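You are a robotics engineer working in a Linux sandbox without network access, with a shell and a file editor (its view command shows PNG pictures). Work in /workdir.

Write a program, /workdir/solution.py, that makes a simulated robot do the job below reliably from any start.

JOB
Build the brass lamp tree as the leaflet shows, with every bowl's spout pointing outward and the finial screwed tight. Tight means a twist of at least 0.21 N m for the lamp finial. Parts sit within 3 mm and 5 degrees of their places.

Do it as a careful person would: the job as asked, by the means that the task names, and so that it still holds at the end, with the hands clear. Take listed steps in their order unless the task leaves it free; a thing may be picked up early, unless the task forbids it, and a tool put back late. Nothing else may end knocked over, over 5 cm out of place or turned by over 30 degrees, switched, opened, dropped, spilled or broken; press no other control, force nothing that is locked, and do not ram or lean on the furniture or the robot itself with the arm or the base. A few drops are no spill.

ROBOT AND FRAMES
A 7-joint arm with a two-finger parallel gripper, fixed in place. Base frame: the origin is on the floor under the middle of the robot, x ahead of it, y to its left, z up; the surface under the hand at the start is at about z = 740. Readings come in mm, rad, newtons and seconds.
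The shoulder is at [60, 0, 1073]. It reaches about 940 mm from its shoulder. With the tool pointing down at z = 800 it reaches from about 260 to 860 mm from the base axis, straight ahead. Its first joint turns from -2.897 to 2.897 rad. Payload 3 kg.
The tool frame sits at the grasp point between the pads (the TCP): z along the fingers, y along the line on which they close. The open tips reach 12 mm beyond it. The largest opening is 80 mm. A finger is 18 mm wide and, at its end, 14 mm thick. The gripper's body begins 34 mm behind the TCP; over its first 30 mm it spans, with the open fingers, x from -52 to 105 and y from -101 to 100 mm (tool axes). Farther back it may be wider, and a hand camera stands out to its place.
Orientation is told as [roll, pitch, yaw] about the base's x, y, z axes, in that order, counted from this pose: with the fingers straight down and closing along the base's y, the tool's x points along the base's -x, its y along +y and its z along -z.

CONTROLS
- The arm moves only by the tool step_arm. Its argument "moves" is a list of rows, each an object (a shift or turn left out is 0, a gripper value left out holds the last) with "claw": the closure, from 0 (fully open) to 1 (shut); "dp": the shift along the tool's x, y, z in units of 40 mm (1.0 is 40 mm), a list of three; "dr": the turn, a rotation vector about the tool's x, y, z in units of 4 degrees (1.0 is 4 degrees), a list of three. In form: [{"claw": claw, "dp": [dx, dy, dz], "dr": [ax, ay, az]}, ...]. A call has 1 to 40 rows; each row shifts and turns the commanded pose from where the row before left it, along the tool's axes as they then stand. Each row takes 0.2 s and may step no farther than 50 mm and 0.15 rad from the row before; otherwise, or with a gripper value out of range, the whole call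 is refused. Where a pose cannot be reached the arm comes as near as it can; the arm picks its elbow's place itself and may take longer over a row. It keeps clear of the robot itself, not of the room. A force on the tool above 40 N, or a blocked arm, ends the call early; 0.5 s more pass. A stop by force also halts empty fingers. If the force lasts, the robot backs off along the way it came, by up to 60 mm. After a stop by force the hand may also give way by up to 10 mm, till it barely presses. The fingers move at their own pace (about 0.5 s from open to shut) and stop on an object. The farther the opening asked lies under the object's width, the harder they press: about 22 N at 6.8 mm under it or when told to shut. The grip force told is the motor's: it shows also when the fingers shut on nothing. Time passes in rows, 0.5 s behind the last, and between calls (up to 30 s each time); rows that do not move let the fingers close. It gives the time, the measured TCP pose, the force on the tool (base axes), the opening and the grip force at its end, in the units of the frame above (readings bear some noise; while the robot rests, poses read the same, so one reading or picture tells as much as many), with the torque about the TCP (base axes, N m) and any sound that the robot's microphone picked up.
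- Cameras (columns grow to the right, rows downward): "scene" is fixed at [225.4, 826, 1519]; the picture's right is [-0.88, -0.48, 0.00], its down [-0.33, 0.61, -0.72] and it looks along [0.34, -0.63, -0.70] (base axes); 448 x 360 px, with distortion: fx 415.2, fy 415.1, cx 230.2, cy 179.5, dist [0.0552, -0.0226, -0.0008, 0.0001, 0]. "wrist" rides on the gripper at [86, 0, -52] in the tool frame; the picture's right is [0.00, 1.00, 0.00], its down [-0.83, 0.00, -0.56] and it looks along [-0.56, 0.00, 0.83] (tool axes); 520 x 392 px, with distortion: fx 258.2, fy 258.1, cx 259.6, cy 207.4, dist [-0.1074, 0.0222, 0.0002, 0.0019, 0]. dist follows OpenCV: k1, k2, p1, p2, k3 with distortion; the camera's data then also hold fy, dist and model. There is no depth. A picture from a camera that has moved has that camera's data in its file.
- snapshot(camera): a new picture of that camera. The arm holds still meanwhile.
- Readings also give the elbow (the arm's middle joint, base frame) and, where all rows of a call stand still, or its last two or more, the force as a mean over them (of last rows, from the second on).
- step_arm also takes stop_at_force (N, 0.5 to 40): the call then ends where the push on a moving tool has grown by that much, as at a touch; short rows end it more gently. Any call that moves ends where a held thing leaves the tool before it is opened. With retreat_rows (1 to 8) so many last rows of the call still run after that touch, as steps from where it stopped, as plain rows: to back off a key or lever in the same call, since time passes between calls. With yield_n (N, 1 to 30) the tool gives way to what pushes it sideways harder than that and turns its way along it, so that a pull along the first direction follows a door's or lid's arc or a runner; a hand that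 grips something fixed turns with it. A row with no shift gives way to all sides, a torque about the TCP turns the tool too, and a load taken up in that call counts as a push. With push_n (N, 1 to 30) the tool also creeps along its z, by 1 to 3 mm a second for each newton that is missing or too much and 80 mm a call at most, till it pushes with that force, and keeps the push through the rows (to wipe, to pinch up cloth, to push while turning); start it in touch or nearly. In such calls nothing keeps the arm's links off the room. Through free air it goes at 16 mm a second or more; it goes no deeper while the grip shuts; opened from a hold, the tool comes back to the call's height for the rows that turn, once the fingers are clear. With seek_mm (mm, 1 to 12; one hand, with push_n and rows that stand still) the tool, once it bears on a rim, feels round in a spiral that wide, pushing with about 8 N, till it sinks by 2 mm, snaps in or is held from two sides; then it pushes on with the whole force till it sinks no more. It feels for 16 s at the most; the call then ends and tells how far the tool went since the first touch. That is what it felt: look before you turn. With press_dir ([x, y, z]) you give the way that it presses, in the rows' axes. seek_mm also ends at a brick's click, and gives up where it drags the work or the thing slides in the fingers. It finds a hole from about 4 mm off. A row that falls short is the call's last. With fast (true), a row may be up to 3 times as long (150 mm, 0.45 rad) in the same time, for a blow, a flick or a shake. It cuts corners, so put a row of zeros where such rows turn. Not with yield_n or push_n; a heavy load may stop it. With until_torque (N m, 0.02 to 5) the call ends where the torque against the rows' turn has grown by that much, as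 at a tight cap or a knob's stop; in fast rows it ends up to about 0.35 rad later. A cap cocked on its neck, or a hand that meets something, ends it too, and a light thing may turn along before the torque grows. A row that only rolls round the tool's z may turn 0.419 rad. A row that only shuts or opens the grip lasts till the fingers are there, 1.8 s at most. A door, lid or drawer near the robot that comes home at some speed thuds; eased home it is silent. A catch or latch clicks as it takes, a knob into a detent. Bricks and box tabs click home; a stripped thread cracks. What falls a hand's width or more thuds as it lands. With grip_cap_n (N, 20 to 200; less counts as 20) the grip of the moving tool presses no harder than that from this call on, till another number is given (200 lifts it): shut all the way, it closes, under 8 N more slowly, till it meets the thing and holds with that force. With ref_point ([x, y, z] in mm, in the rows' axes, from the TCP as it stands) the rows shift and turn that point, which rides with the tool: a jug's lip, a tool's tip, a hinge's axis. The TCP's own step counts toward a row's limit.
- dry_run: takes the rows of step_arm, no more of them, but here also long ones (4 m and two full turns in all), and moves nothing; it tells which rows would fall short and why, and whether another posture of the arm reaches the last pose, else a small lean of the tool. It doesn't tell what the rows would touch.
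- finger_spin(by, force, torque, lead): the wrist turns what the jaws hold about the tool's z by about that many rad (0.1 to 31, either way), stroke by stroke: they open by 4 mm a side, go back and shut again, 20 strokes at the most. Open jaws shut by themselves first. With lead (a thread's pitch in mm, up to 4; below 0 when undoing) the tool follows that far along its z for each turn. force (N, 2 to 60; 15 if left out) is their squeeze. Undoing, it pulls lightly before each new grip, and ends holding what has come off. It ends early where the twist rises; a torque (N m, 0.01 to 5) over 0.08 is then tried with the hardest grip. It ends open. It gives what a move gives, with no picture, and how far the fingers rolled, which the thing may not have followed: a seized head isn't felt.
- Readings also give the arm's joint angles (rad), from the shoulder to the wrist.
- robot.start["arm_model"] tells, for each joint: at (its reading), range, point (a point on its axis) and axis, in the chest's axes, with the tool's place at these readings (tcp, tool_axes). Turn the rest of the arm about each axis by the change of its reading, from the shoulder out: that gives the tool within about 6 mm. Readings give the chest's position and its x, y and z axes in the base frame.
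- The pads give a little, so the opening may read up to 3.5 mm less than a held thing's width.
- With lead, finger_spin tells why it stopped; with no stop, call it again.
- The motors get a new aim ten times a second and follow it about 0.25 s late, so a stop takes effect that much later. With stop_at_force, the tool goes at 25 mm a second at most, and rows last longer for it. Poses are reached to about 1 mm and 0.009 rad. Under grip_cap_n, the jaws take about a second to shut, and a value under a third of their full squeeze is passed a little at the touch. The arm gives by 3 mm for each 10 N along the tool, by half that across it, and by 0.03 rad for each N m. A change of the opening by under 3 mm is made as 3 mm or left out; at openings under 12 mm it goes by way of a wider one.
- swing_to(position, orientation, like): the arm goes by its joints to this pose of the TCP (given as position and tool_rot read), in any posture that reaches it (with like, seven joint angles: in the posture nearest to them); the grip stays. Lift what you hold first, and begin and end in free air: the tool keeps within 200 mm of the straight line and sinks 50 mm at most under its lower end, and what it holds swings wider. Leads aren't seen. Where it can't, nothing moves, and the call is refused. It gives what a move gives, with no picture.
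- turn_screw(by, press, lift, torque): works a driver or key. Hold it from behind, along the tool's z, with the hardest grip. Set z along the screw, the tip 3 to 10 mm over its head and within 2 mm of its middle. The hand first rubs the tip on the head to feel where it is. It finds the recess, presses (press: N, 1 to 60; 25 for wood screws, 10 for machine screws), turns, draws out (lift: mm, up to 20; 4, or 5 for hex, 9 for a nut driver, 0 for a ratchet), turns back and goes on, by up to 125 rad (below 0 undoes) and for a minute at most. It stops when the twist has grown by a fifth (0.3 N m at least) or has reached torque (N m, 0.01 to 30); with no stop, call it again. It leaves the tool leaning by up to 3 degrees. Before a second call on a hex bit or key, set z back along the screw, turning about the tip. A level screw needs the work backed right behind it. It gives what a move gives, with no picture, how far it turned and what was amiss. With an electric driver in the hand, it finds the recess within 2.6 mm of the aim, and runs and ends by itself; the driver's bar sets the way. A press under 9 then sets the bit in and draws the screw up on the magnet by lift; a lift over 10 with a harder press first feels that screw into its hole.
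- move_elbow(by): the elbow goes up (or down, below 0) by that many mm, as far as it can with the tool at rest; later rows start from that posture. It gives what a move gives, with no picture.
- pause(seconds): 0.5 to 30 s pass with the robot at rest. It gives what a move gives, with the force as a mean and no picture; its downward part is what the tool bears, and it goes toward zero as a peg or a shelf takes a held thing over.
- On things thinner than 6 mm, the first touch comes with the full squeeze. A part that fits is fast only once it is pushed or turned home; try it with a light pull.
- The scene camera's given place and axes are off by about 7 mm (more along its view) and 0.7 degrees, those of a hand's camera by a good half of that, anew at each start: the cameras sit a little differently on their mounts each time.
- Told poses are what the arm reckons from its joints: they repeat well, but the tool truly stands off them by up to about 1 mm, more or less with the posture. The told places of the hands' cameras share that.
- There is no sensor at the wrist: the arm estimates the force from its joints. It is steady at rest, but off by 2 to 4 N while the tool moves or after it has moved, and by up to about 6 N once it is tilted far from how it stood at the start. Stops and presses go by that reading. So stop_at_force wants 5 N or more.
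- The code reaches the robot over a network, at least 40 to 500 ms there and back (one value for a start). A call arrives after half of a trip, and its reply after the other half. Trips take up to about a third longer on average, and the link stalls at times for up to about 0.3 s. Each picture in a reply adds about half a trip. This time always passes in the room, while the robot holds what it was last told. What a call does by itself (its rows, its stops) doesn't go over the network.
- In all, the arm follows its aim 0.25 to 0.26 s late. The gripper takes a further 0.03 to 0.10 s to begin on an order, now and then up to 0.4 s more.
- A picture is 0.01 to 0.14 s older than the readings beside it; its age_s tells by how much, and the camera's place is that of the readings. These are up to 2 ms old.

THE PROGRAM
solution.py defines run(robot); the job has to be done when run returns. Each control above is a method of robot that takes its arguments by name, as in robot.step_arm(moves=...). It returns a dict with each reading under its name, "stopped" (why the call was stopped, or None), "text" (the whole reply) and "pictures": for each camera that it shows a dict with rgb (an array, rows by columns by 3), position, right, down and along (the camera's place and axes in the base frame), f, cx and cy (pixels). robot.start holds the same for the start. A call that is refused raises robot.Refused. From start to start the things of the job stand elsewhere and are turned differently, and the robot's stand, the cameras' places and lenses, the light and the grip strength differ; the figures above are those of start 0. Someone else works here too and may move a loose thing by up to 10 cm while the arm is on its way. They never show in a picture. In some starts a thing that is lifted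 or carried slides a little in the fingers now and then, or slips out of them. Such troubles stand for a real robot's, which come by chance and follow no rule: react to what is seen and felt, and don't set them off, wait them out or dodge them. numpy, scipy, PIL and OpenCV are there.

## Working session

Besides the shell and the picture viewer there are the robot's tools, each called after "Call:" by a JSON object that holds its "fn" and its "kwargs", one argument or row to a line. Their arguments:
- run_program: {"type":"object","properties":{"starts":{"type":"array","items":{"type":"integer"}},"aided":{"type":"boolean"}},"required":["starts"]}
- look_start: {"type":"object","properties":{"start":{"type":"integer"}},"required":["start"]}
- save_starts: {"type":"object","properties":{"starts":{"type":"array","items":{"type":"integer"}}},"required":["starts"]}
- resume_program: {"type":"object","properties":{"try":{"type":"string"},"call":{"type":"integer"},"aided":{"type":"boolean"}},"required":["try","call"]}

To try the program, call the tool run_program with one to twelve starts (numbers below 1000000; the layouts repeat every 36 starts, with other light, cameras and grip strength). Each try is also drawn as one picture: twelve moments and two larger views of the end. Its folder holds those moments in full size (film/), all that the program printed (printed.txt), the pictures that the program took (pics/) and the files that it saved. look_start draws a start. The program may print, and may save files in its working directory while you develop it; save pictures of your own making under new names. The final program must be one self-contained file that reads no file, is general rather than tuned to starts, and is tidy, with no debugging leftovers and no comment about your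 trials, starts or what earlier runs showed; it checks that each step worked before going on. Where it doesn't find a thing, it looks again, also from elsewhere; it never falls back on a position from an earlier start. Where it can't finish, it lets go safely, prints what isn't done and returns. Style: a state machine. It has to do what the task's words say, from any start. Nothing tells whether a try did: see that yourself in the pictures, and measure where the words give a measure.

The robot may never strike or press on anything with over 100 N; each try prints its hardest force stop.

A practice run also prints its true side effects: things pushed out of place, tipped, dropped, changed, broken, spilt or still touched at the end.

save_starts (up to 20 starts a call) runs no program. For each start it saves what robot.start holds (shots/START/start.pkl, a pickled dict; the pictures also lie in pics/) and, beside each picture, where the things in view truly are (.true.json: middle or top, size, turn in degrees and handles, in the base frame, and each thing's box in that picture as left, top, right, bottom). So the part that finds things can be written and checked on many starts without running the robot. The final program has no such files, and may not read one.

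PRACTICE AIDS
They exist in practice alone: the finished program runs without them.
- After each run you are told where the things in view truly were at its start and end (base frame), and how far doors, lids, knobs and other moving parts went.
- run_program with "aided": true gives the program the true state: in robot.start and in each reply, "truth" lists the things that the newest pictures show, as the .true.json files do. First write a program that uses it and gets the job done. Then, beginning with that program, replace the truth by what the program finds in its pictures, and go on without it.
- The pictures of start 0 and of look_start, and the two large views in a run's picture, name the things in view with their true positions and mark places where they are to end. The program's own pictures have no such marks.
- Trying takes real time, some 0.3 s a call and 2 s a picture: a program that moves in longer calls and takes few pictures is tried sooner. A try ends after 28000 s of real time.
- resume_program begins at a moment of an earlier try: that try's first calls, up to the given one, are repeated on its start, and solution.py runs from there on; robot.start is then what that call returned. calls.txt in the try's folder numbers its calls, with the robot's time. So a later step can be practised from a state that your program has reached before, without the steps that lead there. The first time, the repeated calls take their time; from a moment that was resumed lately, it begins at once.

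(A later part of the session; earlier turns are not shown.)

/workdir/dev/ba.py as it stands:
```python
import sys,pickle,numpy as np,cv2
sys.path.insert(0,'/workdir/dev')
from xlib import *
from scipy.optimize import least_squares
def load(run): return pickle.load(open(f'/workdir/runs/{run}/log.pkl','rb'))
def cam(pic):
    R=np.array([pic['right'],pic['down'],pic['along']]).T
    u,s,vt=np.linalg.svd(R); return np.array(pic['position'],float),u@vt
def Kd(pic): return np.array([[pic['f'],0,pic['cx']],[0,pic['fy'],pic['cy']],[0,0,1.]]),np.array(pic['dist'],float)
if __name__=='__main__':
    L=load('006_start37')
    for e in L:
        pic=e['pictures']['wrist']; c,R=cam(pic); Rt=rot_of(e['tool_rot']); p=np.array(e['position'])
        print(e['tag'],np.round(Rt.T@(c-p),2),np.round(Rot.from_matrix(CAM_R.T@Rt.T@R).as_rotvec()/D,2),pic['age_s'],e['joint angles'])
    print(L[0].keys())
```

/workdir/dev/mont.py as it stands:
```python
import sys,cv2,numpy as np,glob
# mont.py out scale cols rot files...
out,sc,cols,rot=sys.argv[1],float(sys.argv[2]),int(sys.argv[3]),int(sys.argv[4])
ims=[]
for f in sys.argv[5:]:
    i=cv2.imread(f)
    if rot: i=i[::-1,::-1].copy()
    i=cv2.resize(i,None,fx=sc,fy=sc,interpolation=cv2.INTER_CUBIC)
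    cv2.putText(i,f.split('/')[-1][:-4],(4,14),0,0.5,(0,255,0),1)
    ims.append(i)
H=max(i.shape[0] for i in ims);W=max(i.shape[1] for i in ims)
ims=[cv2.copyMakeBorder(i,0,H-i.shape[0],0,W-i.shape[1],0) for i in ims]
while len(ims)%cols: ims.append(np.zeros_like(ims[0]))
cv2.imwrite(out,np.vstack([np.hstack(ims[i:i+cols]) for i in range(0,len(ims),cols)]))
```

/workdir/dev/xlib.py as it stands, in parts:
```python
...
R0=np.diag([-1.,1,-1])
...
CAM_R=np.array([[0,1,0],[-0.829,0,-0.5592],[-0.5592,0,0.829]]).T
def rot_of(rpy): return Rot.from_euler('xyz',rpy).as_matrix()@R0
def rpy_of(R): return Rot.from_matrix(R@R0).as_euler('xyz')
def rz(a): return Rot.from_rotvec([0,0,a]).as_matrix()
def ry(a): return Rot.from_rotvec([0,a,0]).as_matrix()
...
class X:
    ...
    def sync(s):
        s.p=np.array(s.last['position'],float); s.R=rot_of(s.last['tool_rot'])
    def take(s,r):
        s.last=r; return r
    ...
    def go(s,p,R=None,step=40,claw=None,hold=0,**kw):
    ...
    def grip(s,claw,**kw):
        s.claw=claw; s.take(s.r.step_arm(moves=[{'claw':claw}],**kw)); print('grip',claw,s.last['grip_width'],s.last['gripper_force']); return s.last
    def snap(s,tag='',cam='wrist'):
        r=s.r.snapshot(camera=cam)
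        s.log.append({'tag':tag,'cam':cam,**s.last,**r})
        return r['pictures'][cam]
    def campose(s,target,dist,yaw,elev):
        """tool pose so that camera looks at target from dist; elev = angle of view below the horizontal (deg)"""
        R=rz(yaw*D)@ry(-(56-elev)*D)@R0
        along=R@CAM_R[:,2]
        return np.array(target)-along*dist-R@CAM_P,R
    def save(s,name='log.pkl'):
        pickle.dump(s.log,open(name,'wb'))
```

```bash
cd /workdir; cat > dev/kin.py <<'E'
# Panda kinematics in the readings' convention
def fk_frames(q):
    qs=np.array([q[0],q[1],q[2],-q[3],q[4],np.pi-q[5],q[6]+np.pi/4])
    a=[0,0,0,82.5,-82.5,0,88]; d=[0,0,316,0,384,0,0]; al=[0,-1,1,1,-1,1,1]
    T=np.eye(4); T[:3,3]=[60,0,1073]; out=[]
    for i in range(7):
        ca,sa=np.cos(al[i]*np.pi/2),np.sin(al[i]*np.pi/2); c,s=np.cos(qs[i]),np.sin(qs[i])
        T=T@np.array([[c,-s,0,a[i]],[s*ca,c*ca,-sa,-sa*d[i]],[s*sa,c*sa,ca,ca*d[i]],[0,0,0,1]]); out.append(T)
    H=np.eye(4); H[:3,:3]=rz(-np.pi/4+np.pi); H[2,3]=207
    out.append(T@H)
    return out
E
cat > dev/t1.py <<'E'
from ba import *
exec(open('/workdir/dev/kin.py').read())
L=load('006_start37')+[pickle.load(open(f'/workdir/shots/{s}/start.pkl','rb')) for s in range(5)]
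for e in L:
    T=fk_frames(e['joint angles']); 
    print(np.round(T[-1][:3,3]-e['position'],1),np.round(Rot.from_matrix(T[-1][:3,:3]@rot_of(e['tool_rot']).T).as_rotvec()/D,2),np.round(T[3][:3,3]-e['elbow'],1))
print(L[0]['taken'])
E
cd dev; python3 t1.py; cd ..
cat > dev/e3.py <<'E'
def run(robot):
    x=X(robot)
    def st(tag,r): print(tag,r['clock'],r['position'],r['tool_rot'],r['wrist_force'],r['ft_torque'],r['grip_width'],r['stopped'])
    x.go([400,50,900],R0)
    for i in range(3): st('pause',robot.pause(seconds=0.5))
    for i in range(3): st('zero',robot.step_arm(moves=[{'claw':0}]))
    for i in range(4): st('x.2',robot.step_arm(moves=[{'dp':[0.2/40,0,0]}]))
    for i in range(4): st('y.5',robot.step_arm(moves=[{'dp':[0,0.5/40,0]}]))
    for i in range(4): st('y-.5',robot.step_arm(moves=[{'dp':[0,-0.5/40,0]}]))
    for i in range(4): st('z1',robot.step_arm(moves=[{'dp':[0,0,1/40]}]))
    for i in range(3):
        st('y100',robot.step_arm(moves=[{'dp':[0,1,0]}]*3)); st('pause',robot.pause(seconds=0.5)); st('pause',robot.pause(seconds=0.5))
        st('y-100',robot.step_arm(moves=[{'dp':[0,-1,0]}]*3+[{}]*3)); st('pause',robot.pause(seconds=0.5))
    for i in range(2):
        st('x100',robot.step_arm(moves=[{'dp':[-1,0,0]}]*3)); st('pause',robot.pause(seconds=0.5))
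        st('x-100',robot.step_arm(moves=[{'dp':[1,0,0]}]*3+[{}]*3)); st('pause',robot.pause(seconds=0.5))
    r=robot.swing_to(position=[450,200,1000],orientation=[0,0,0.5],like=[0.4,0,0,2.4,0,0.8,0]); print(r['text']); st('pause',robot.pause(seconds=0.5))
    r=robot.dry_run(moves=[{'dp':[-20,0,0]}]); print(r)
    r=robot.move_elbow(by=30); print(r['text'])
    r=robot.pause(seconds=0.5); p=robot.snapshot(camera='wrist'); print({k:v for k,v in p.items() if k not in('pictures','truth')})
    pic=p['pictures']['wrist']; Rt=rot_of(r['tool_rot']); print(Rt.T@(pic['position']-np.array(r['position'])),Rt.T@pic['right'],Rt.T@pic['down'],Rt.T@pic['along'])
    for c in [0.25,0.5,0.75,1,0.5,0]: st('claw',robot.step_arm(moves=[{'claw':c}]))
E
cat dev/xlib.py dev/e3.py > solution.py
```

```text
[ 0.1 -0.2  0.2] [ 0.   -0.   -0.14] [-0.2 -0.3  0. ]
[-0.  -0.2 -0.5] [ 0.01 -0.01  0.02] [ 0.6  0.5 -0.3]
[ 0.3 -0.2  0. ] [ 0.06 -0.04  0.03] [0.2 0.1 0.1]
[ 0.5 -0.2  0.3] [-0.01 -0.11 -0.03] [-0.5 -0.1  0.2]
[-0.  -0.2 -1. ] [-0.08  0.03 -0.02] [ 0.4  0.1 -0.7]
[ 0.1 -0.2  0. ] [-0.07 -0.05  0.08] [-0.4 -0.2  0.2]
[-0.3 -0.1  0.1] [0.1  0.03 0.04] [-0.4  0.1  0.2]
[0.4 0.7 1.1] [-0.04 -0.19  0.05] [-0.6  0.3  0.6]
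[0.  0.5 0.1] [ 0.11 -0.01  0.01] [-0.4 -0.1 -0.3]
[-0.   0.4  0.7] [ 0.06 -0.07 -0.05] [ 0.1 -0.   0.5]
[ 0.   0.  -0.4] [-0.07  0.02 -0.05] [-0.2  0.3 -0.3]
[0.3 0.2 0.5] [ 0.14 -0.02 -0.17] [ 0.3 -0.8  0.6]
[ 0.   0.4 -0.1] [ 0.13 -0.04 -0.12] [ 0.3  0.3 -0.6]
[0.8 0.  0.7] [ 0.08 -0.03 -0.09] [ 0.3 -0.5  0.3]
[ 0.9 -0.1  0.7] [-0.1  -0.1   0.14] [ 0.8 -0.2  0.3]
[0.  0.2 0.1] [-0.05 -0.07  0.03] [-0.4  0.7  0.5]
[-0.1  0.6  0.2] [ 0.03 -0.   -0.05] [0.4 0.2 0. ]
[-0.2  0.2 -0.5] [ 0.02  0.02 -0.09] [-0.   0.4  0.2]
[-0.  -0.6  0.2] [-0.04 -0.01 -0.17] [-0.7  0.5 -0.4]
[-0.2 -0.6 -0.4] [-0.02  0.08 -0.03] [0.2 0.4 0.1]
[ 0.2  1.2 -0.3] [-0.02  0.07  0.13] [ 0.1 -0.2 -0.1]
[-0.1 -0.5  0.7] [-0.01 -0.08  0.06] [ 0.  -0.3 -0.1]
[0.2 0.  0.8] [-0.   -0.1   0.07] [-0.4  0.1  0. ]
```

Call:
{"fn": "run_program", "kwargs": {
  "starts": [37]
}}

```text
start 37: the program ran to its end; ended at 72 s after 58 calls; force stops 0; side effects: none; picture: runs/007_start37/film.png
truly, at the start (base frame, mm): lamp tree foot middle [614.0, 33.0, 842.0], turned 84.0 degrees; brass lamp bowl middle [465.0, 521.0, 749.0], turned 159.0 degrees; brass lamp bowl middle [519.0, 329.0, 759.0], turned 85.0 degrees; brass lamp bowl middle [396.0, 375.0, 753.0], turned 145.0 degrees; brass lamp bowl middle [456.0, 242.0, 754.0], turned 83.0 degrees; copper lamp bowl middle [475.0, -77.0, 749.0], turned -165.0 degrees; copper lamp bowl middle [345.0, -327.0, 753.0], turned -114.0 degrees; copper lamp bowl middle [321.0, -163.0, 753.0], turned -151.0 degrees; copper lamp bowl middle [535.0, -394.0, 751.0], turned 111.0 degrees; wide lamp cross middle [715.0, 413.0, 769.0], turned -2.0 degrees; lamp stem middle [763.0, -55.0, 756.0], turned -37.0 degrees; narrow lamp cross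 middle [755.0, -307.0, 766.0], turned -64.0 degrees; lamp finial middle [652.0, -47.0, 752.0], turned -51.0 degrees; copper bowl board middle [604.0, -239.0, 748.0], turned -90.0 degrees; lamp tree leaflet middle [891.0, 66.0, 873.0], turned -91.0 degrees
truly, at the end (base frame, mm): lamp tree foot middle [614.0, 33.0, 842.0], turned 84.0 degrees; brass lamp bowl middle [465.0, 521.0, 749.0], turned 159.0 degrees; brass lamp bowl middle [519.0, 329.0, 759.0], turned 85.0 degrees; brass lamp bowl middle [396.0, 375.0, 753.0], turned 145.0 degrees; brass lamp bowl middle [456.0, 242.0, 754.0], turned 83.0 degrees; copper lamp bowl middle [475.0, -77.0, 749.0], turned -165.0 degrees; wide lamp cross middle [715.0, 413.0, 769.0], turned -2.0 degrees; lamp stem middle [763.0, -55.0, 756.0], turned -37.0 degrees; narrow lamp cross middle [755.0, -307.0, 766.0], turned -64.0 degrees; lamp finial middle [652.0, -47.0, 752.0], turned -51.0 degrees; brass bowl board middle [605.0, 365.0, 748.0], turned -90.0 degrees
, -0.1] 79.9 None
x100 54.0 [519.4, 49.6, 895.9] [0.0, 0.005, 0.002] [-0.5, 0.6, -0.2] [-0.24, -0.05, -0.21] 79.9 None
pause 55.3 [519.1, 49.6, 895.9] [0.0, 0.0, 0.0] [-0.4, 0.5, -0.4] [-0.19, -0.06, -0.2] 79.9 None
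x-100 57.2 [399.0, 50.1, 895.9] [0.0, 0.0, 0.0] [0.8, 0.6, -0.6] [-0.29, 0.13, 0.02] 79.9 None
pause 58.5 [399.0, 50.1, 895.9] [0.0, 0.0, 0.0] [0.8, 0.5, -0.6] [-0.26, 0.12, 0.02] 79.9 None
clock: 60.2
position: [450.3, 200.1, 1000.3]
tool_rot: [-0.002, 0.005, 0.503]
wrist_force: [-0.6, -0.6, -0.6]
ft_torque: [-0.31, 0.04, -0.15]
grip_width: 79.9
gripper_force: 0.0
joint angles: [0.489, -0.229, -0.014, 2.522, -0.007, 0.853, -0.021]
elbow: [68.0, 2.9, 1398.9]
chest position: [-0.1, -0.1, 1073.0]
chest axes: [[1.0, 0.0001, 0.0], [-0.0001, 1.0, 0.0], [0.0, 0.0, 1.0]]
pause 61.5 [450.3, 200.1, 1000.4] [-0.002, 0.003, 0.501] [-0.7, -0.6, -0.5] [-0.3, 0.04, -0.15] 79.9 None
{'stopped': None, 'text': 'would fall short: row 1 (row 1: the arm is stretched; short by 443.0 mm and 0.0 rad; no clear posture reaches the last pose from here)', 'would fall short': 'row 1 (row 1: the arm is stretched; short by 443.0 mm and 0.0 rad; no clear posture reaches the last pose from here)', 'pictures': {}}
clock: 63.0
position: [450.3, 200.1, 1000.4]
tool_rot: [-0.002, 0.003, 0.501]
wrist_force: [-0.6, -0.5, -0.4]
ft_torque: [-0.34, 0.06, -0.14]
grip_width: 79.9
gripper_force: 0.2
joint angles: [0.49, -0.23, -0.016, 2.522, -0.007, 0.852, -0.021]
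elbow: [68.0, 2.9, 1398.9]
out of reach, approached as far as the arm can: row 1
chest position: [-0.1, -0.1, 1073.0]
chest axes: [[1.0, 0.0, 0.0], [0.0, 1.0, 0.0], [0.0, 0.0, 1.0]]
{'stopped': None, 'text': 'taken', 'taken': ''}
[ 87.51349431  -0.14998781 -51.43749428] [-1.84046016e-03  1.00001755e+00 -8.05551368e-04] [-0.82719464 -0.00193567 -0.56198136] [-5.61996144e-01 -3.24268142e-04  8.27120039e-01]
claw 65.9 [450.3, 200.1, 1000.4] [-0.002, 0.003, 0.501] [-0.7, -0.5, -0.5] [-0.33, 0.03, -0.14] 60.1 None
claw 67.1 [450.3, 200.1, 1000.4] [-0.002, 0.003, 0.501] [-0.7, -0.5, -0.5] [-0.32, 0.04, -0.14] 40.0 None
claw 68.3 [450.3, 200.1, 1000.4] [-0.002, 0.003, 0.501] [-0.6, -0.4, -0.6] [-0.35, 0.04, -0.13] 20.0 None
claw 69.5 [450.3, 200.1, 1000.4] [-0.002, 0.003, 0.501] [-0.6, -0.5, -0.6] [-0.3, 0.06, -0.14] 0.0 None
claw 70.7 [450.3, 200.1, 1000.4] [-0.002, 0.003, 0.501] [-0.6, -0.5, -0.5] [-0.34, 0.05, -0.15] 40.0 None
claw 72.0 [450.3, 200.1, 1000.4] [-0.002, 0.003, 0.501] [-0.6, -0.6, -0.6] [-0.32, 0.04, -0.14] 79.9 None
```

```bash
cd /workdir; head -48 runs/007_start37/printed.txt | cut -c1-130; cat > dev/t1.py <<'E'
from ba import *
for s in list(range(12))+[37]:
    e=pickle.load(open(f'/workdir/shots/{s}/start.pkl','rb'))
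    pic=e['pictures']['wrist']; c,R=cam(pic); Rt=rot_of(e['tool_rot']); p=np.array(e['position'])
    am=e['arm_model']
    print(s,np.round(Rt.T@(c-p),2),np.round(Rot.from_matrix(CAM_R.T@Rt.T@R).as_rotvec()/D,2),np.round(np.array(am['tcp'])+[0,0,1073]-p,1))
E
cd dev; python3 t1.py
```

```text
go [400  50 900] -> [399.4  50.2 899.7] err [-0.6  0.2 -0.3] rot [-0.11 -0.11 -0.  ] F [0.0, -0.9, 1.4] w 79.9 None t 1.9 []
pause 3.1 [399.9, 49.8, 900.0] [0.0, 0.0, 0.0] [-1.0, -0.9, 0.9] [-0.18, -0.16, -0.11] 79.9 None
pause 4.4 [399.9, 49.8, 900.0] [0.0, 0.0, 0.0] [-0.9, -0.9, 1.0] [-0.16, -0.15, -0.1] 79.9 None
pause 5.6 [399.9, 49.8, 900.0] [0.0, 0.0, 0.0] [-1.0, -0.9, 1.0] [-0.18, -0.14, -0.1] 79.9 None
zero 6.6 [399.9, 49.8, 900.0] [0.0, 0.0, 0.0] [-1.0, -0.9, 0.9] [-0.17, -0.15, -0.11] 79.9 None
zero 7.6 [399.9, 49.8, 900.0] [0.0, 0.0, 0.0] [-1.0, -0.9, 0.9] [-0.17, -0.14, -0.11] 79.9 None
zero 8.6 [399.9, 49.8, 900.0] [0.0, 0.0, 0.0] [-1.0, -0.9, 0.9] [-0.16, -0.14, -0.12] 79.9 None
x.2 9.6 [399.9, 49.8, 900.0] [0.0, 0.0, 0.0] [-1.0, -0.9, 0.9] [-0.18, -0.14, -0.09] 79.9 None
x.2 10.6 [399.9, 49.8, 900.0] [0.0, 0.0, 0.0] [-0.9, -0.9, 0.9] [-0.17, -0.15, -0.1] 79.9 None
x.2 11.7 [399.9, 49.8, 900.0] [0.0, 0.0, 0.0] [-1.0, -0.9, 1.0] [-0.17, -0.14, -0.11] 79.9 None
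x.2 12.7 [399.9, 49.8, 900.0] [0.0, 0.0, 0.0] [-1.0, -1.0, 1.0] [-0.16, -0.15, -0.09] 79.9 None
y.5 13.6 [399.4, 50.7, 900.0] [0.0, 0.0, 0.0] [-0.3, -0.7, -0.1] [-0.18, -0.12, -0.13] 79.9 None
y.5 14.7 [399.5, 50.6, 900.0] [0.0, 0.0, 0.0] [-0.2, -0.9, 0.0] [-0.15, -0.1, -0.14] 79.9 None
y.5 15.7 [399.5, 50.6, 900.0] [0.0, 0.0, 0.0] [-0.2, -0.8, -0.1] [-0.18, -0.12, -0.13] 79.9 None
y.5 16.6 [399.1, 51.9, 900.3] [0.0, 0.0, 0.0] [0.4, -1.6, -0.3] [-0.03, -0.01, -0.17] 79.9 None
y-.5 17.7 [399.2, 51.9, 900.3] [0.0, 0.0, 0.0] [0.4, -1.5, -0.4] [-0.03, -0.02, -0.14] 79.9 None
y-.5 18.6 [399.4, 50.8, 900.1] [0.0, 0.0, 0.0] [-0.6, -0.8, -0.1] [-0.04, -0.07, -0.21] 79.9 None
y-.5 19.7 [399.4, 50.8, 900.1] [0.0, 0.0, 0.0] [-0.6, -0.9, -0.1] [-0.05, -0.07, -0.2] 79.9 None
y-.5 20.7 [398.9, 49.6, 900.0] [0.0, 0.0, 0.0] [0.5, 0.3, -1.2] [-0.02, -0.03, -0.2] 79.9 None
z1 21.6 [398.7, 49.6, 899.1] [0.0, 0.0, 0.0] [0.4, 0.8, 0.3] [-0.1, 0.01, -0.22] 79.9 None
z1 22.6 [398.6, 49.6, 898.2] [0.0, 0.0, 0.0] [0.9, 0.3, 0.0] [-0.08, 0.0, -0.23] 79.9 None
z1 23.6 [398.7, 49.6, 897.1] [0.0, 0.0, 0.0] [-0.1, 0.1, 1.0] [-0.04, -0.12, -0.22] 79.9 None
z1 24.6 [398.8, 49.6, 896.2] [0.0, 0.0, 0.0] [-0.3, -0.3, 1.8] [-0.1, -0.06, -0.13] 79.9 None
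y100 26.2 [398.9, 170.4, 895.7] [-0.002, 0.0, 0.002] [-0.6, -1.6, 0.5] [0.03, -0.1, -0.2] 79.9 None
pause 27.5 [399.1, 170.2, 895.9] [0.0, 0.0, 0.002] [-0.6, -1.5, 0.5] [0.02, -0.1, -0.23] 79.9 None
pause 28.8 [399.1, 170.2, 895.9] [0.0, 0.0, 0.002] [-0.5, -1.6, 0.5] [0.06, -0.1, -0.24] 79.9 None
y-100 30.8 [399.0, 49.7, 896.2] [0.0, 0.0, 0.0] [0.0, 2.6, -0.9] [-0.54, -0.08, -0.07] 79.9 None
pause 32.0 [398.9, 49.8, 896.2] [0.0, 0.0, 0.0] [0.1, 2.6, -0.9] [-0.53, -0.07, -0.07] 79.9 None
y100 33.4 [399.1, 170.1, 895.7] [-0.005, 0.002, 0.0] [0.5, -0.7, -0.2] [-0.1, 0.07, -0.07] 79.9 None
pause 34.7 [398.7, 169.9, 895.8] [0.0, 0.0, 0.002] [1.4, -0.3, -0.6] [-0.14, 0.23, -0.1] 79.9 None
pause 36.0 [398.7, 169.9, 895.8] [0.0, 0.0, 0.002] [1.3, -0.3, -0.7] [-0.14, 0.23, -0.11] 79.9 None
y-100 38.0 [398.9, 50.1, 896.0] [0.0, 0.0, 0.0] [-0.4, 1.2, 0.5] [-0.26, -0.08, -0.12] 79.9 None
pause 39.3 [398.9, 50.2, 895.9] [0.0, 0.0, 0.0] [-0.4, 1.2, 0.4] [-0.27, -0.07, -0.13] 79.9 None
y100 40.7 [398.5, 170.2, 895.8] [-0.005, 0.001, -0.002] [-0.4, -0.1, 0.7] [-0.11, -0.16, -0.11] 79.9 None
pause 41.9 [398.8, 169.8, 896.0] [0.0, 0.0, 0.0] [0.2, 0.3, 0.7] [-0.22, -0.1, -0.06] 79.9 None
pause 43.2 [398.8, 169.8, 896.0] [0.0, 0.0, 0.0] [0.1, 0.3, 0.7] [-0.22, -0.1, -0.07] 79.9 None
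y-100 45.2 [398.9, 49.9, 896.3] [0.0, 0.0, 0.0] [0.7, 2.4, 0.9] [-0.47, 0.06, 0.12] 79.9 None
pause 46.5 [398.9, 50.0, 896.3] [0.0, 0.0, 0.0] [0.7, 2.4, 0.9] [-0.47, 0.08, 0.11] 79.9 None
x100 47.9 [519.3, 49.8, 895.2] [0.0, 0.005, 0.002] [-1.9, 0.8, 0.2] [-0.28, -0.2, -0.09] 79.9 None
pause 49.3 [519.4, 50.1, 896.5] [0.0, 0.0, 0.0] [-1.7, 0.3, 0.2] [-0.34, -0.19, -0.09] 79.9 None
x-100 51.2 [398.8, 49.8, 895.6] [0.0, 0.0, 0.002] [1.5, -0.3, 0.1] [-0.12, 0.15, -0.1] 79.9 None
pause 52.5 [398.8, 49.8, 895.6] [0.0, 0.0, 0.0] [1.6, -0.4, 0.0] [-0.13, 0.15, -0.1] 79.9 None
x100 54.0 [519.4, 49.6, 895.9] [0.0, 0.005, 0.002] [-0.5, 0.6, -0.2] [-0.24, -0.05, -0.21] 79.9 None
pause 55.3 [519.1, 49.6, 895.9] [0.0, 0.0, 0.0] [-0.4, 0.5, -0.4] [-0.19, -0.06, -0.2] 79.9 None
x-100 57.2 [399.0, 50.1, 895.9] [0.0, 0.0, 0.0] [0.8, 0.6, -0.6] [-0.29, 0.13, 0.02] 79.9 None
pause 58.5 [399.0, 50.1, 895.9] [0.0, 0.0, 0.0] [0.8, 0.5, -0.6] [-0.26, 0.12, 0.02] 79.9 None
clock: 60.2
position: [450.3, 200.1, 1000.3]
0 [ 86.16  -0.69 -51.67] [-0.28 -0.07 -0.03] [ 0.   0.  -0.1]
1 [ 86.9   0.5 -51.8] [-0.12  0.01 -0.04] [ 0.  -0.2  0. ]
2 [ 86.    -0.45 -52.1 ] [-0.16 -0.   -0.1 ] [0.  0.3 0.1]
3 [ 87.    0.6 -51.6] [-0.3   0.05 -0.05] [-0.3 -0.1  0. ]
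4 [ 86.7  -0.5 -51.7] [-0.29 -0.01 -0.02] [0.1 0.  0. ]
5 [ 86.1   -0.7  -51.87] [-0.13  0.04 -0.11] [0.1 0.  0. ]
6 [ 85.7   0.6 -51.8] [-0.19 -0.07 -0.07] [ 0.3 -0.1  0.1]
7 [ 87.3  -0.1 -51.6] [-0.27 -0.06  0.  ] [-0.1 -0.2 -0.1]
8 [ 86.1    0.77 -51.8 ] [-0.19  0.04 -0.02] [-0.1 -0.1  0.1]
9 [ 85.9   -0.4  -51.63] [-0.28 -0.05 -0.09] [0.  0.1 0. ]
10 [ 86.    0.4 -51.8] [-0.25 -0.12  0.03] [ 0.  -0.2  0. ]
11 [ 85.6    0.   -51.83] [-0.13 -0.06 -0.02] [ 0.  -0.1  0. ]
37 [ 87.   -0.7 -51.7] [-0.19 -0.01  0.04] [-0.1  0.   0.2]
```

```bash
cd /workdir
python3 dev/mont.py v/a.png 0.62 6 1 $(for s in $(seq 12 35); do cp shots/$s/pics/000_wrist.png /tmp/s$s.png; echo /tmp/s$s.png; done)
```

```text
(no output)
```

View /workdir/v/a.png

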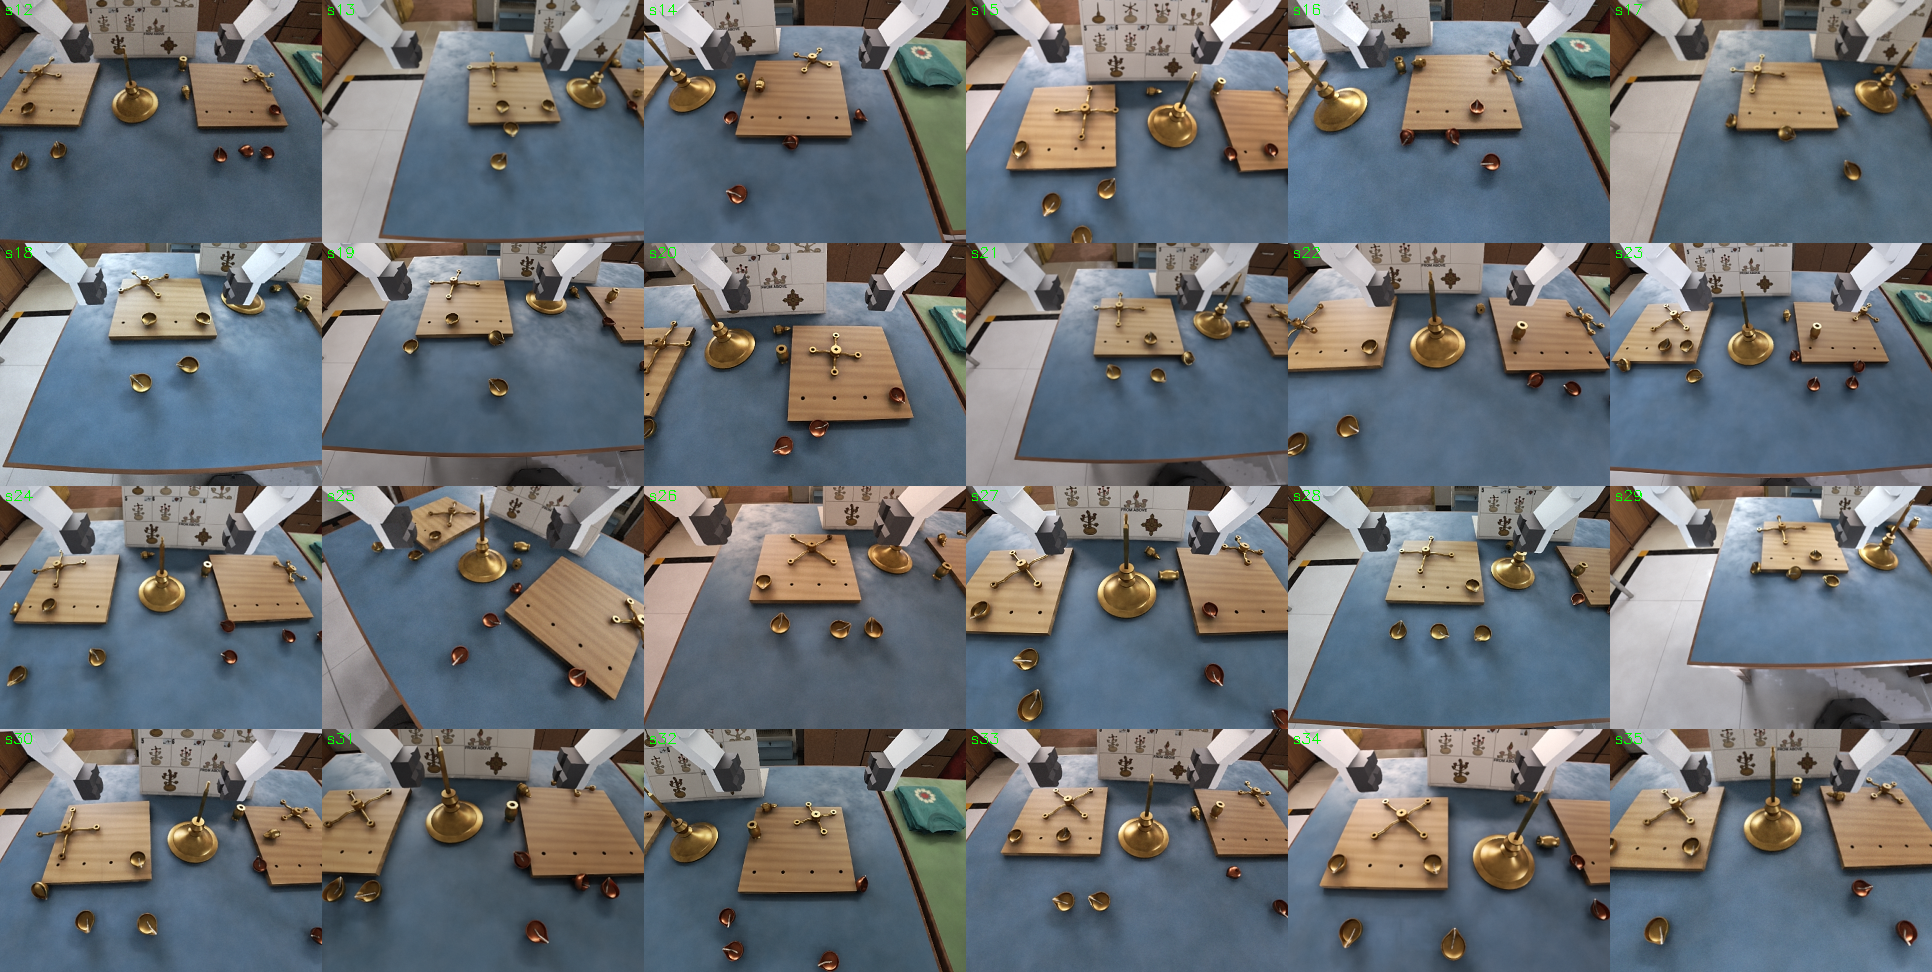

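```bash
cd /workdir; cat >> dev/xlib.py <<'E'

def fk_frames(q):
    qs=np.array([q[0],q[1],q[2],-q[3],q[4],np.pi-q[5],q[6]+np.pi/4])
    a=[0,0,0,82.5,-82.5,0,88]; d=[0,0,316,0,384,0,0]; al=[0,-1,1,1,-1,1,1]
    T=np.eye(4); T[:3,3]=[60,0,1073]; out=[]
    for i in range(7):
        ca,sa=np.cos(al[i]*np.pi/2),np.sin(al[i]*np.pi/2); c,s=np.cos(qs[i]),np.sin(qs[i])
        T=T@np.array([[c,-s,0,a[i]],[s*ca,c*ca,-sa,-sa*d[i]],[s*sa,c*sa,ca,ca*d[i]],[0,0,0,1]]); out.append(T)
    H=np.eye(4); H[:3,:3]=rz(-np.pi/4+np.pi); H[2,3]=207
    out.append(T@H)
    return out
QLO=np.array([-2.862,-1.727,-2.862,0.105,-2.862,-0.576,-3.647]); QHI=np.array([2.862,1.727,2.862,3.036,2.862,3.124,2.077])
SG=np.array([1,1,1,-1,1,-1,1.])
def ik(p,R,q=None,tidy=True):
    if q is None:
        az=np.arctan2(p[1],p[0]-60); yaw=np.arctan2(-R[0,1],R[1,1])
        q7=(az-yaw+0.785+np.pi)%(2*np.pi)-np.pi-0.785
        q=np.array([az,0.3,0,1.9,0,0.95,q7])
    q=np.array(q,float)
    for it in range(80):
        T=fk_frames(q); e=np.r_[(p-T[7][:3,3])/300,Rot.from_matrix(R@T[7][:3,:3].T).as_rotvec()]
        z=np.array([t[:3,2] for t in T[:7]])*SG[:,None]; o=np.array([t[:3,3] for t in T[:7]])
        J=np.vstack([np.cross(z,T[7][:3,3]-o).T/300,z.T])
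        Ji=J.T@np.linalg.inv(J@J.T+1e-3*np.eye(6)); dq=Ji@e
        if tidy and it<50: 
            g=np.zeros(7); g[2]=-q[2]*0.5; dq+=g-Ji@(J@g)
        q=np.clip(q+dq*min(1,0.4/max(np.abs(dq).max(),1e-9)),QLO+0.02,QHI-0.02)
        if np.abs(e).max()<2e-4 and (it>50 or not tidy): return q
    return None
class Y(X):
    def settle(s):
        s.take(s.r.pause(seconds=0.6)); 
    def swing(s,p,R):
        q=ik(np.array(p,float),R)
        if q is None: print('no ik',p); return False
        try: s.take(s.r.swing_to(position=[float(a) for a in p],orientation=rpy_of(R).tolist(),like=q.tolist()))
        except s.r.Refused as e: print('refused',p,e); return False
        s.sync(); s.settle(); s.sync()
        print('swing',np.round(p),'err',np.round(s.p-p,1),np.round(np.array(s.last['joint angles'])-q,2),s.last['stopped'],s.last['clock']); return True
E
cat > dev/e4.py <<'E'
def run(robot):
    x=Y(robot)
    sc=robot.start['pictures']['scene']; c=sc['position']+sc['along']*400+sc['down']*40; print(c,sc['along'])
    x.go([300,-300,1150]); 
    al=sc['along']; el=np.arcsin(-al[2]); az=np.arctan2(al[1],al[0])
    for yaw in [0,90,180,-90]:
        R=Rot.from_rotvec(sc['right']*(-el)).as_matrix()@rz(az+np.pi/2+yaw*D)@R0
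        p=c+R[:,2]*90
        if x.swing(p,R): x.snap('hand','scene')
    x.save()
E
cat dev/xlib.py dev/e4.py > solution.py
```

```text
(no output)
```

Call:
{"fn": "run_program", "kwargs": {
  "starts": [38],
  "aided": true
}}

```text
start 38: the program ran to its end; ended at 24 s after 13 calls; force stops 0; side effects: none; picture: runs/008_start38/film.png
truly, at the start (base frame, mm): lamp tree foot middle [580.0, -423.0, 842.0], turned 45.0 degrees; brass lamp bowl middle [684.0, -43.0, 753.0], turned 167.0 degrees; brass lamp bowl middle [574.0, -107.0, 753.0], turned 130.0 degrees; brass lamp bowl middle [603.0, 26.0, 753.0], turned -121.0 degrees; brass lamp bowl middle [648.0, -216.0, 759.0], turned -114.0 degrees; copper lamp bowl middle [406.0, -440.0, 750.0], turned -165.0 degrees; copper lamp bowl middle [205.0, -676.0, 752.0], turned 41.0 degrees; copper lamp bowl middle [342.0, -403.0, 753.0], turned -108.0 degrees; copper lamp bowl middle [245.0, -470.0, 753.0], turned -79.0 degrees; wide lamp cross middle [813.0, -255.0, 769.0], turned -90.0 degrees; lamp stem middle [466.0, -558.0, 781.0], turned 74.0 degrees; narrow lamp cross middle [399.0, -728.0, 768.0], turned -119.0 degrees; lamp finial middle [495.0, -641.0, 782.0], turned 43.0 degrees; copper bowl board middle [378.0, -634.0, 748.0], turned -137.0 degrees
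truly, at the end (base frame, mm): lamp tree foot middle [580.0, -423.0, 842.0], turned 45.0 degrees; brass lamp bowl middle [684.0, -43.0, 753.0], turned 167.0 degrees; brass lamp bowl middle [603.0, 26.0, 753.0], turned -121.0 degrees; copper lamp bowl middle [342.0, -403.0, 753.0], turned -108.0 degrees; copper lamp bowl middle [245.0, -470.0, 753.0], turned -79.0 degrees; wide lamp cross middle [813.0, -255.0, 769.0], turned -90.0 degrees
[ 563.592  216.824 1195.268] [-0.1021 -0.7681 -0.6321]
go [ 300 -300 1150] -> [ 299.6 -299.4 1149.9] err [-0.4  0.6 -0.1] rot [-0.   -0.    0.06] F [-0.5, -0.9, -2.5] w 80.1 None t 1.9 []
swing [ 571.  273. 1126.] err [0.  0.6 0.1] [-0.09 -0.    0.09 -0.    0.01  0.   -0.01] None 6.4
swing [ 571.  273. 1126.] err [ 0.  -0.   0.4] [-0.05 -0.    0.05  0.    0.   -0.   -0.  ] None 10.7
swing [ 571.  273. 1126.] err [ 0.1  0.4 -0.1] [-0.01 -0.    0.02 -0.   -0.    0.    0.  ] None 15.1
swing [ 571.  273. 1126.] err [ 0.2 -0.1 -0. ] [-0.14 -0.    0.14 -0.    0.01  0.01 -0.01] None 23.6
```

```bash
cd /workdir/dev; cat >> ba.py <<'E'
def proj(pic,P,c=None,R=None):
    if c is None: c,R=cam(pic)
    K,d=Kd(pic); X=(np.atleast_2d(P)-c)@R
    return cv2.projectPoints(X.astype(float),np.zeros(3),np.zeros(3),K,d)[0][:,0]
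E
cat > t2.py <<'E'
from ba import *
L=load('008_start38'); ims=[]
for e in L:
    pic=e['pictures']['scene']; S=2.6
    im=cv2.resize(pic['rgb'][:,:,::-1],None,fx=S,fy=S,interpolation=cv2.INTER_CUBIC)
    Rt=rot_of(e['tool_rot']); p=np.array(e['position']); c,R=cam(pic)
    ax=0 if abs(Rt[:,0]@R[:,0])>0.7 else 1
    def uv(a,z):
        v=np.zeros(3); v[ax]=a; v[2]=z; return tuple(int(k) for k in ((proj(pic,p+Rt@v)[0]+0.5)*S))
    for a in range(-120,121,20):
        cv2.line(im,uv(a,20),uv(a,-240),(0,200,0) if a else (0,0,255),1)
        cv2.putText(im,str(a),uv(a-8,28),0,0.4,(0,255,255),1)
    for z in range(20,-241,-20):
        cv2.line(im,uv(-120,z),uv(120,z),(0,200,0) if z else (0,0,255),1); cv2.putText(im,str(z),uv(135,z),0,0.4,(0,255,255),1)
    ims.append(im[20:820,200:1000])
cv2.imwrite('../v/a.png',np.vstack([np.hstack(ims[:2]),np.hstack(ims[2:])]))
E
python3 t2.py
```

```text
(no output)
```

View /workdir/v/a.png

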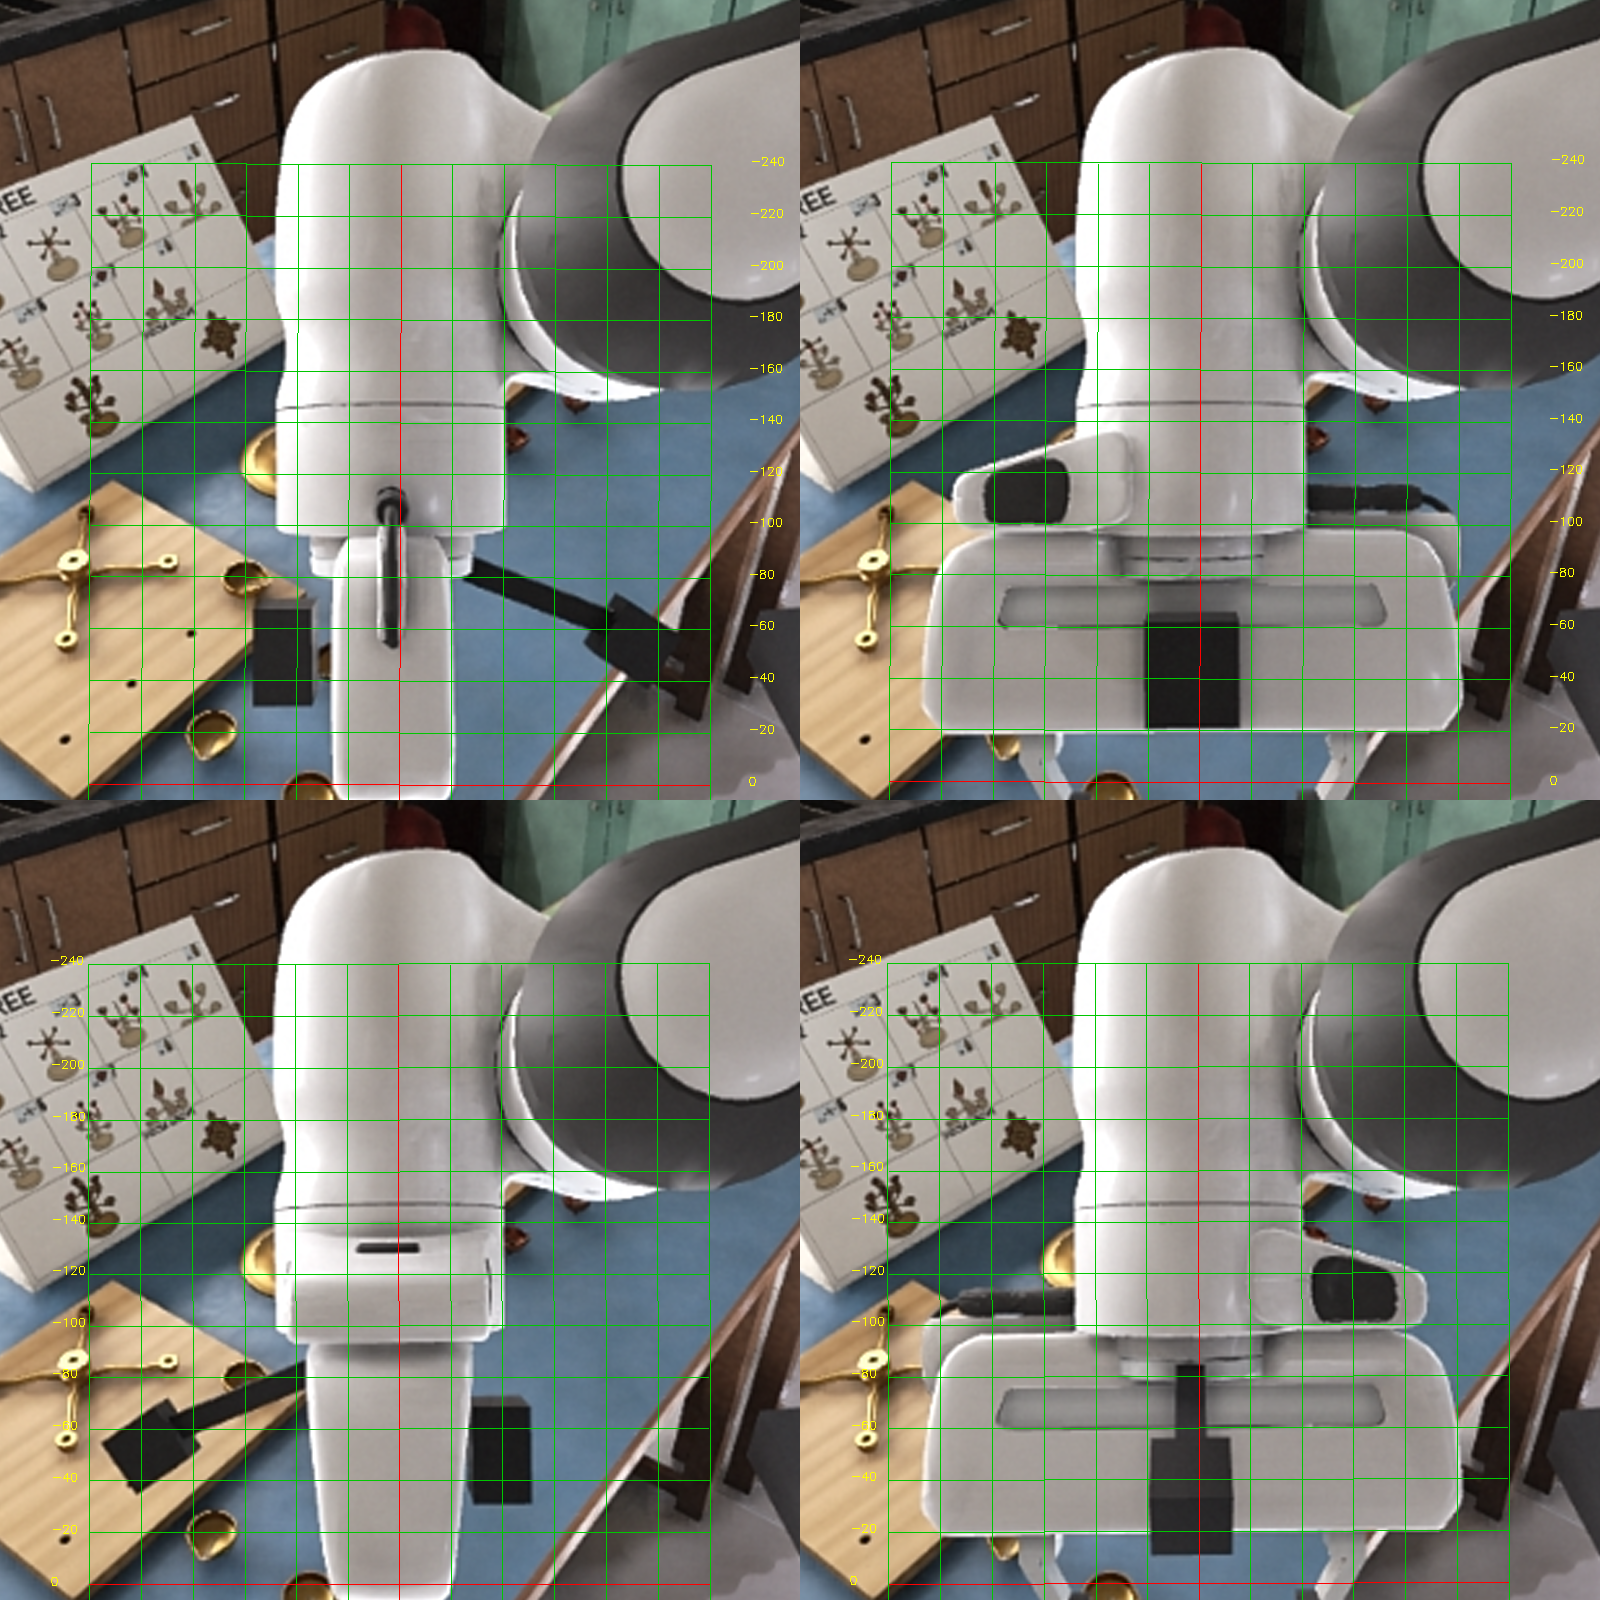

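```bash
cd /workdir
cat > dev/e5.py <<'E'
def run(robot):
    x=Y(robot)
    T=robot.start['truth']
    def th(n): return [np.array(t['centre']) for t in T if t['name']==n]
    F=th('lamp tree foot')[0]; az=np.arctan2(F[1],F[0]-60)/D
    key={612:10,580:38,641:7}[int(F[0])]
    def look(t,dist,yaw,elev,tag,up=1050):
        p,R=x.campose(t,dist,yaw,elev)
        if up:
            if x.p[2]<up-5: x.go([x.p[0],x.p[1],up])
            if not x.swing([p[0],p[1],max(up,p[2])],R): return
        x.go(p,R,hold=2); x.settle(); x.snap(tag)
    u=np.array([np.cos(az*D),np.sin(az*D),0]); v=np.array([-u[1],u[0],0]); base=np.array([60,0,0.])
    x.swing(base+u*330+[0,0,900],rz(az*D)@ry(30*D)@R0)
    for c in [0,0.25,0.5,0.75,1,0]:
        x.grip(c); x.settle(); x.snap('fingers')
    x.go(x.p+[0,0,150])
    for yaw,el,d in [(0,56,300),(70,56,300),(140,60,300),(-70,56,300),(0,85,330),(90,85,330),(0,40,350)]:
        look([F[0],F[1],790],d,az+yaw,el,'foot',up=1020)
    for a in [-35,0,35]:
        w=np.array([np.cos((az+a)*D),np.sin((az+a)*D),0])
        look(base+w*520+[0,0,740],400,az+a,75,'survey')
    def around(t,tag,views):
        a=np.arctan2(t[1],t[0]-60)/D; first=True
        for yaw,el,d in views:
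            look(t,d,a+yaw,el,tag,up=1000 if first else 900); first=False
        x.go([x.p[0],x.p[1],1000])
    if key==10:
        around(th('wide lamp cross')[0],'wide',[(0,85,170),(0,56,150),(-45,40,170),(50,35,170),(0,25,190),(-90,56,150)])
        around(th('narrow lamp cross')[0],'narrow',[(0,85,140),(0,56,120),(-45,40,130),(50,35,130),(0,25,150),(90,56,120)])
        for t in T:
            if t['name']=='brass lamp bowl' and t['tilt']==180: around(np.array(t['centre']),'brass180',[(0,85,115),(0,45,115),(90,25,130),(0,20,150)])
        b=min([t for t in T if t['name']=='brass lamp bowl' and t['tilt']==0],key=lambda t:t['centre'][0]); around(np.array(b['centre']),'brass',[(0,88,115),(0,50,115),(90,35,115),(-80,25,130),(150,20,150)])
        b=min([t for t in T if t['name']=='copper lamp bowl' and t['tilt']==0],key=lambda t:t['centre'][0]); around(np.array(b['centre']),'copper',[(0,88,115),(0,50,115),(90,35,115),(-80,25,130),(150,20,150)])
    if key==38:
        around(th('lamp stem')[0],'stem',[(-20,56,130),(-20,35,130),(-40,22,150)])
        around(th('lamp finial')[0],'finial',[(-10,56,130),(20,35,130),(40,22,150)])
    if key==7:
        around(th('lamp finial')[0],'finial',[(0,85,125),(0,56,120),(60,45,120),(-30,35,120),(90,30,130)])
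        look([F[0],F[1],900],150,az,25,'rod'); look([F[0],F[1],930],100,az+40,35,'rod');look([F[0],F[1],830],170,az-30,20,'rod'); x.go(x.p+[0,0,100])
    x.save()
E
cat dev/xlib.py dev/e5.py > solution.py
```

```text
(no output)
```

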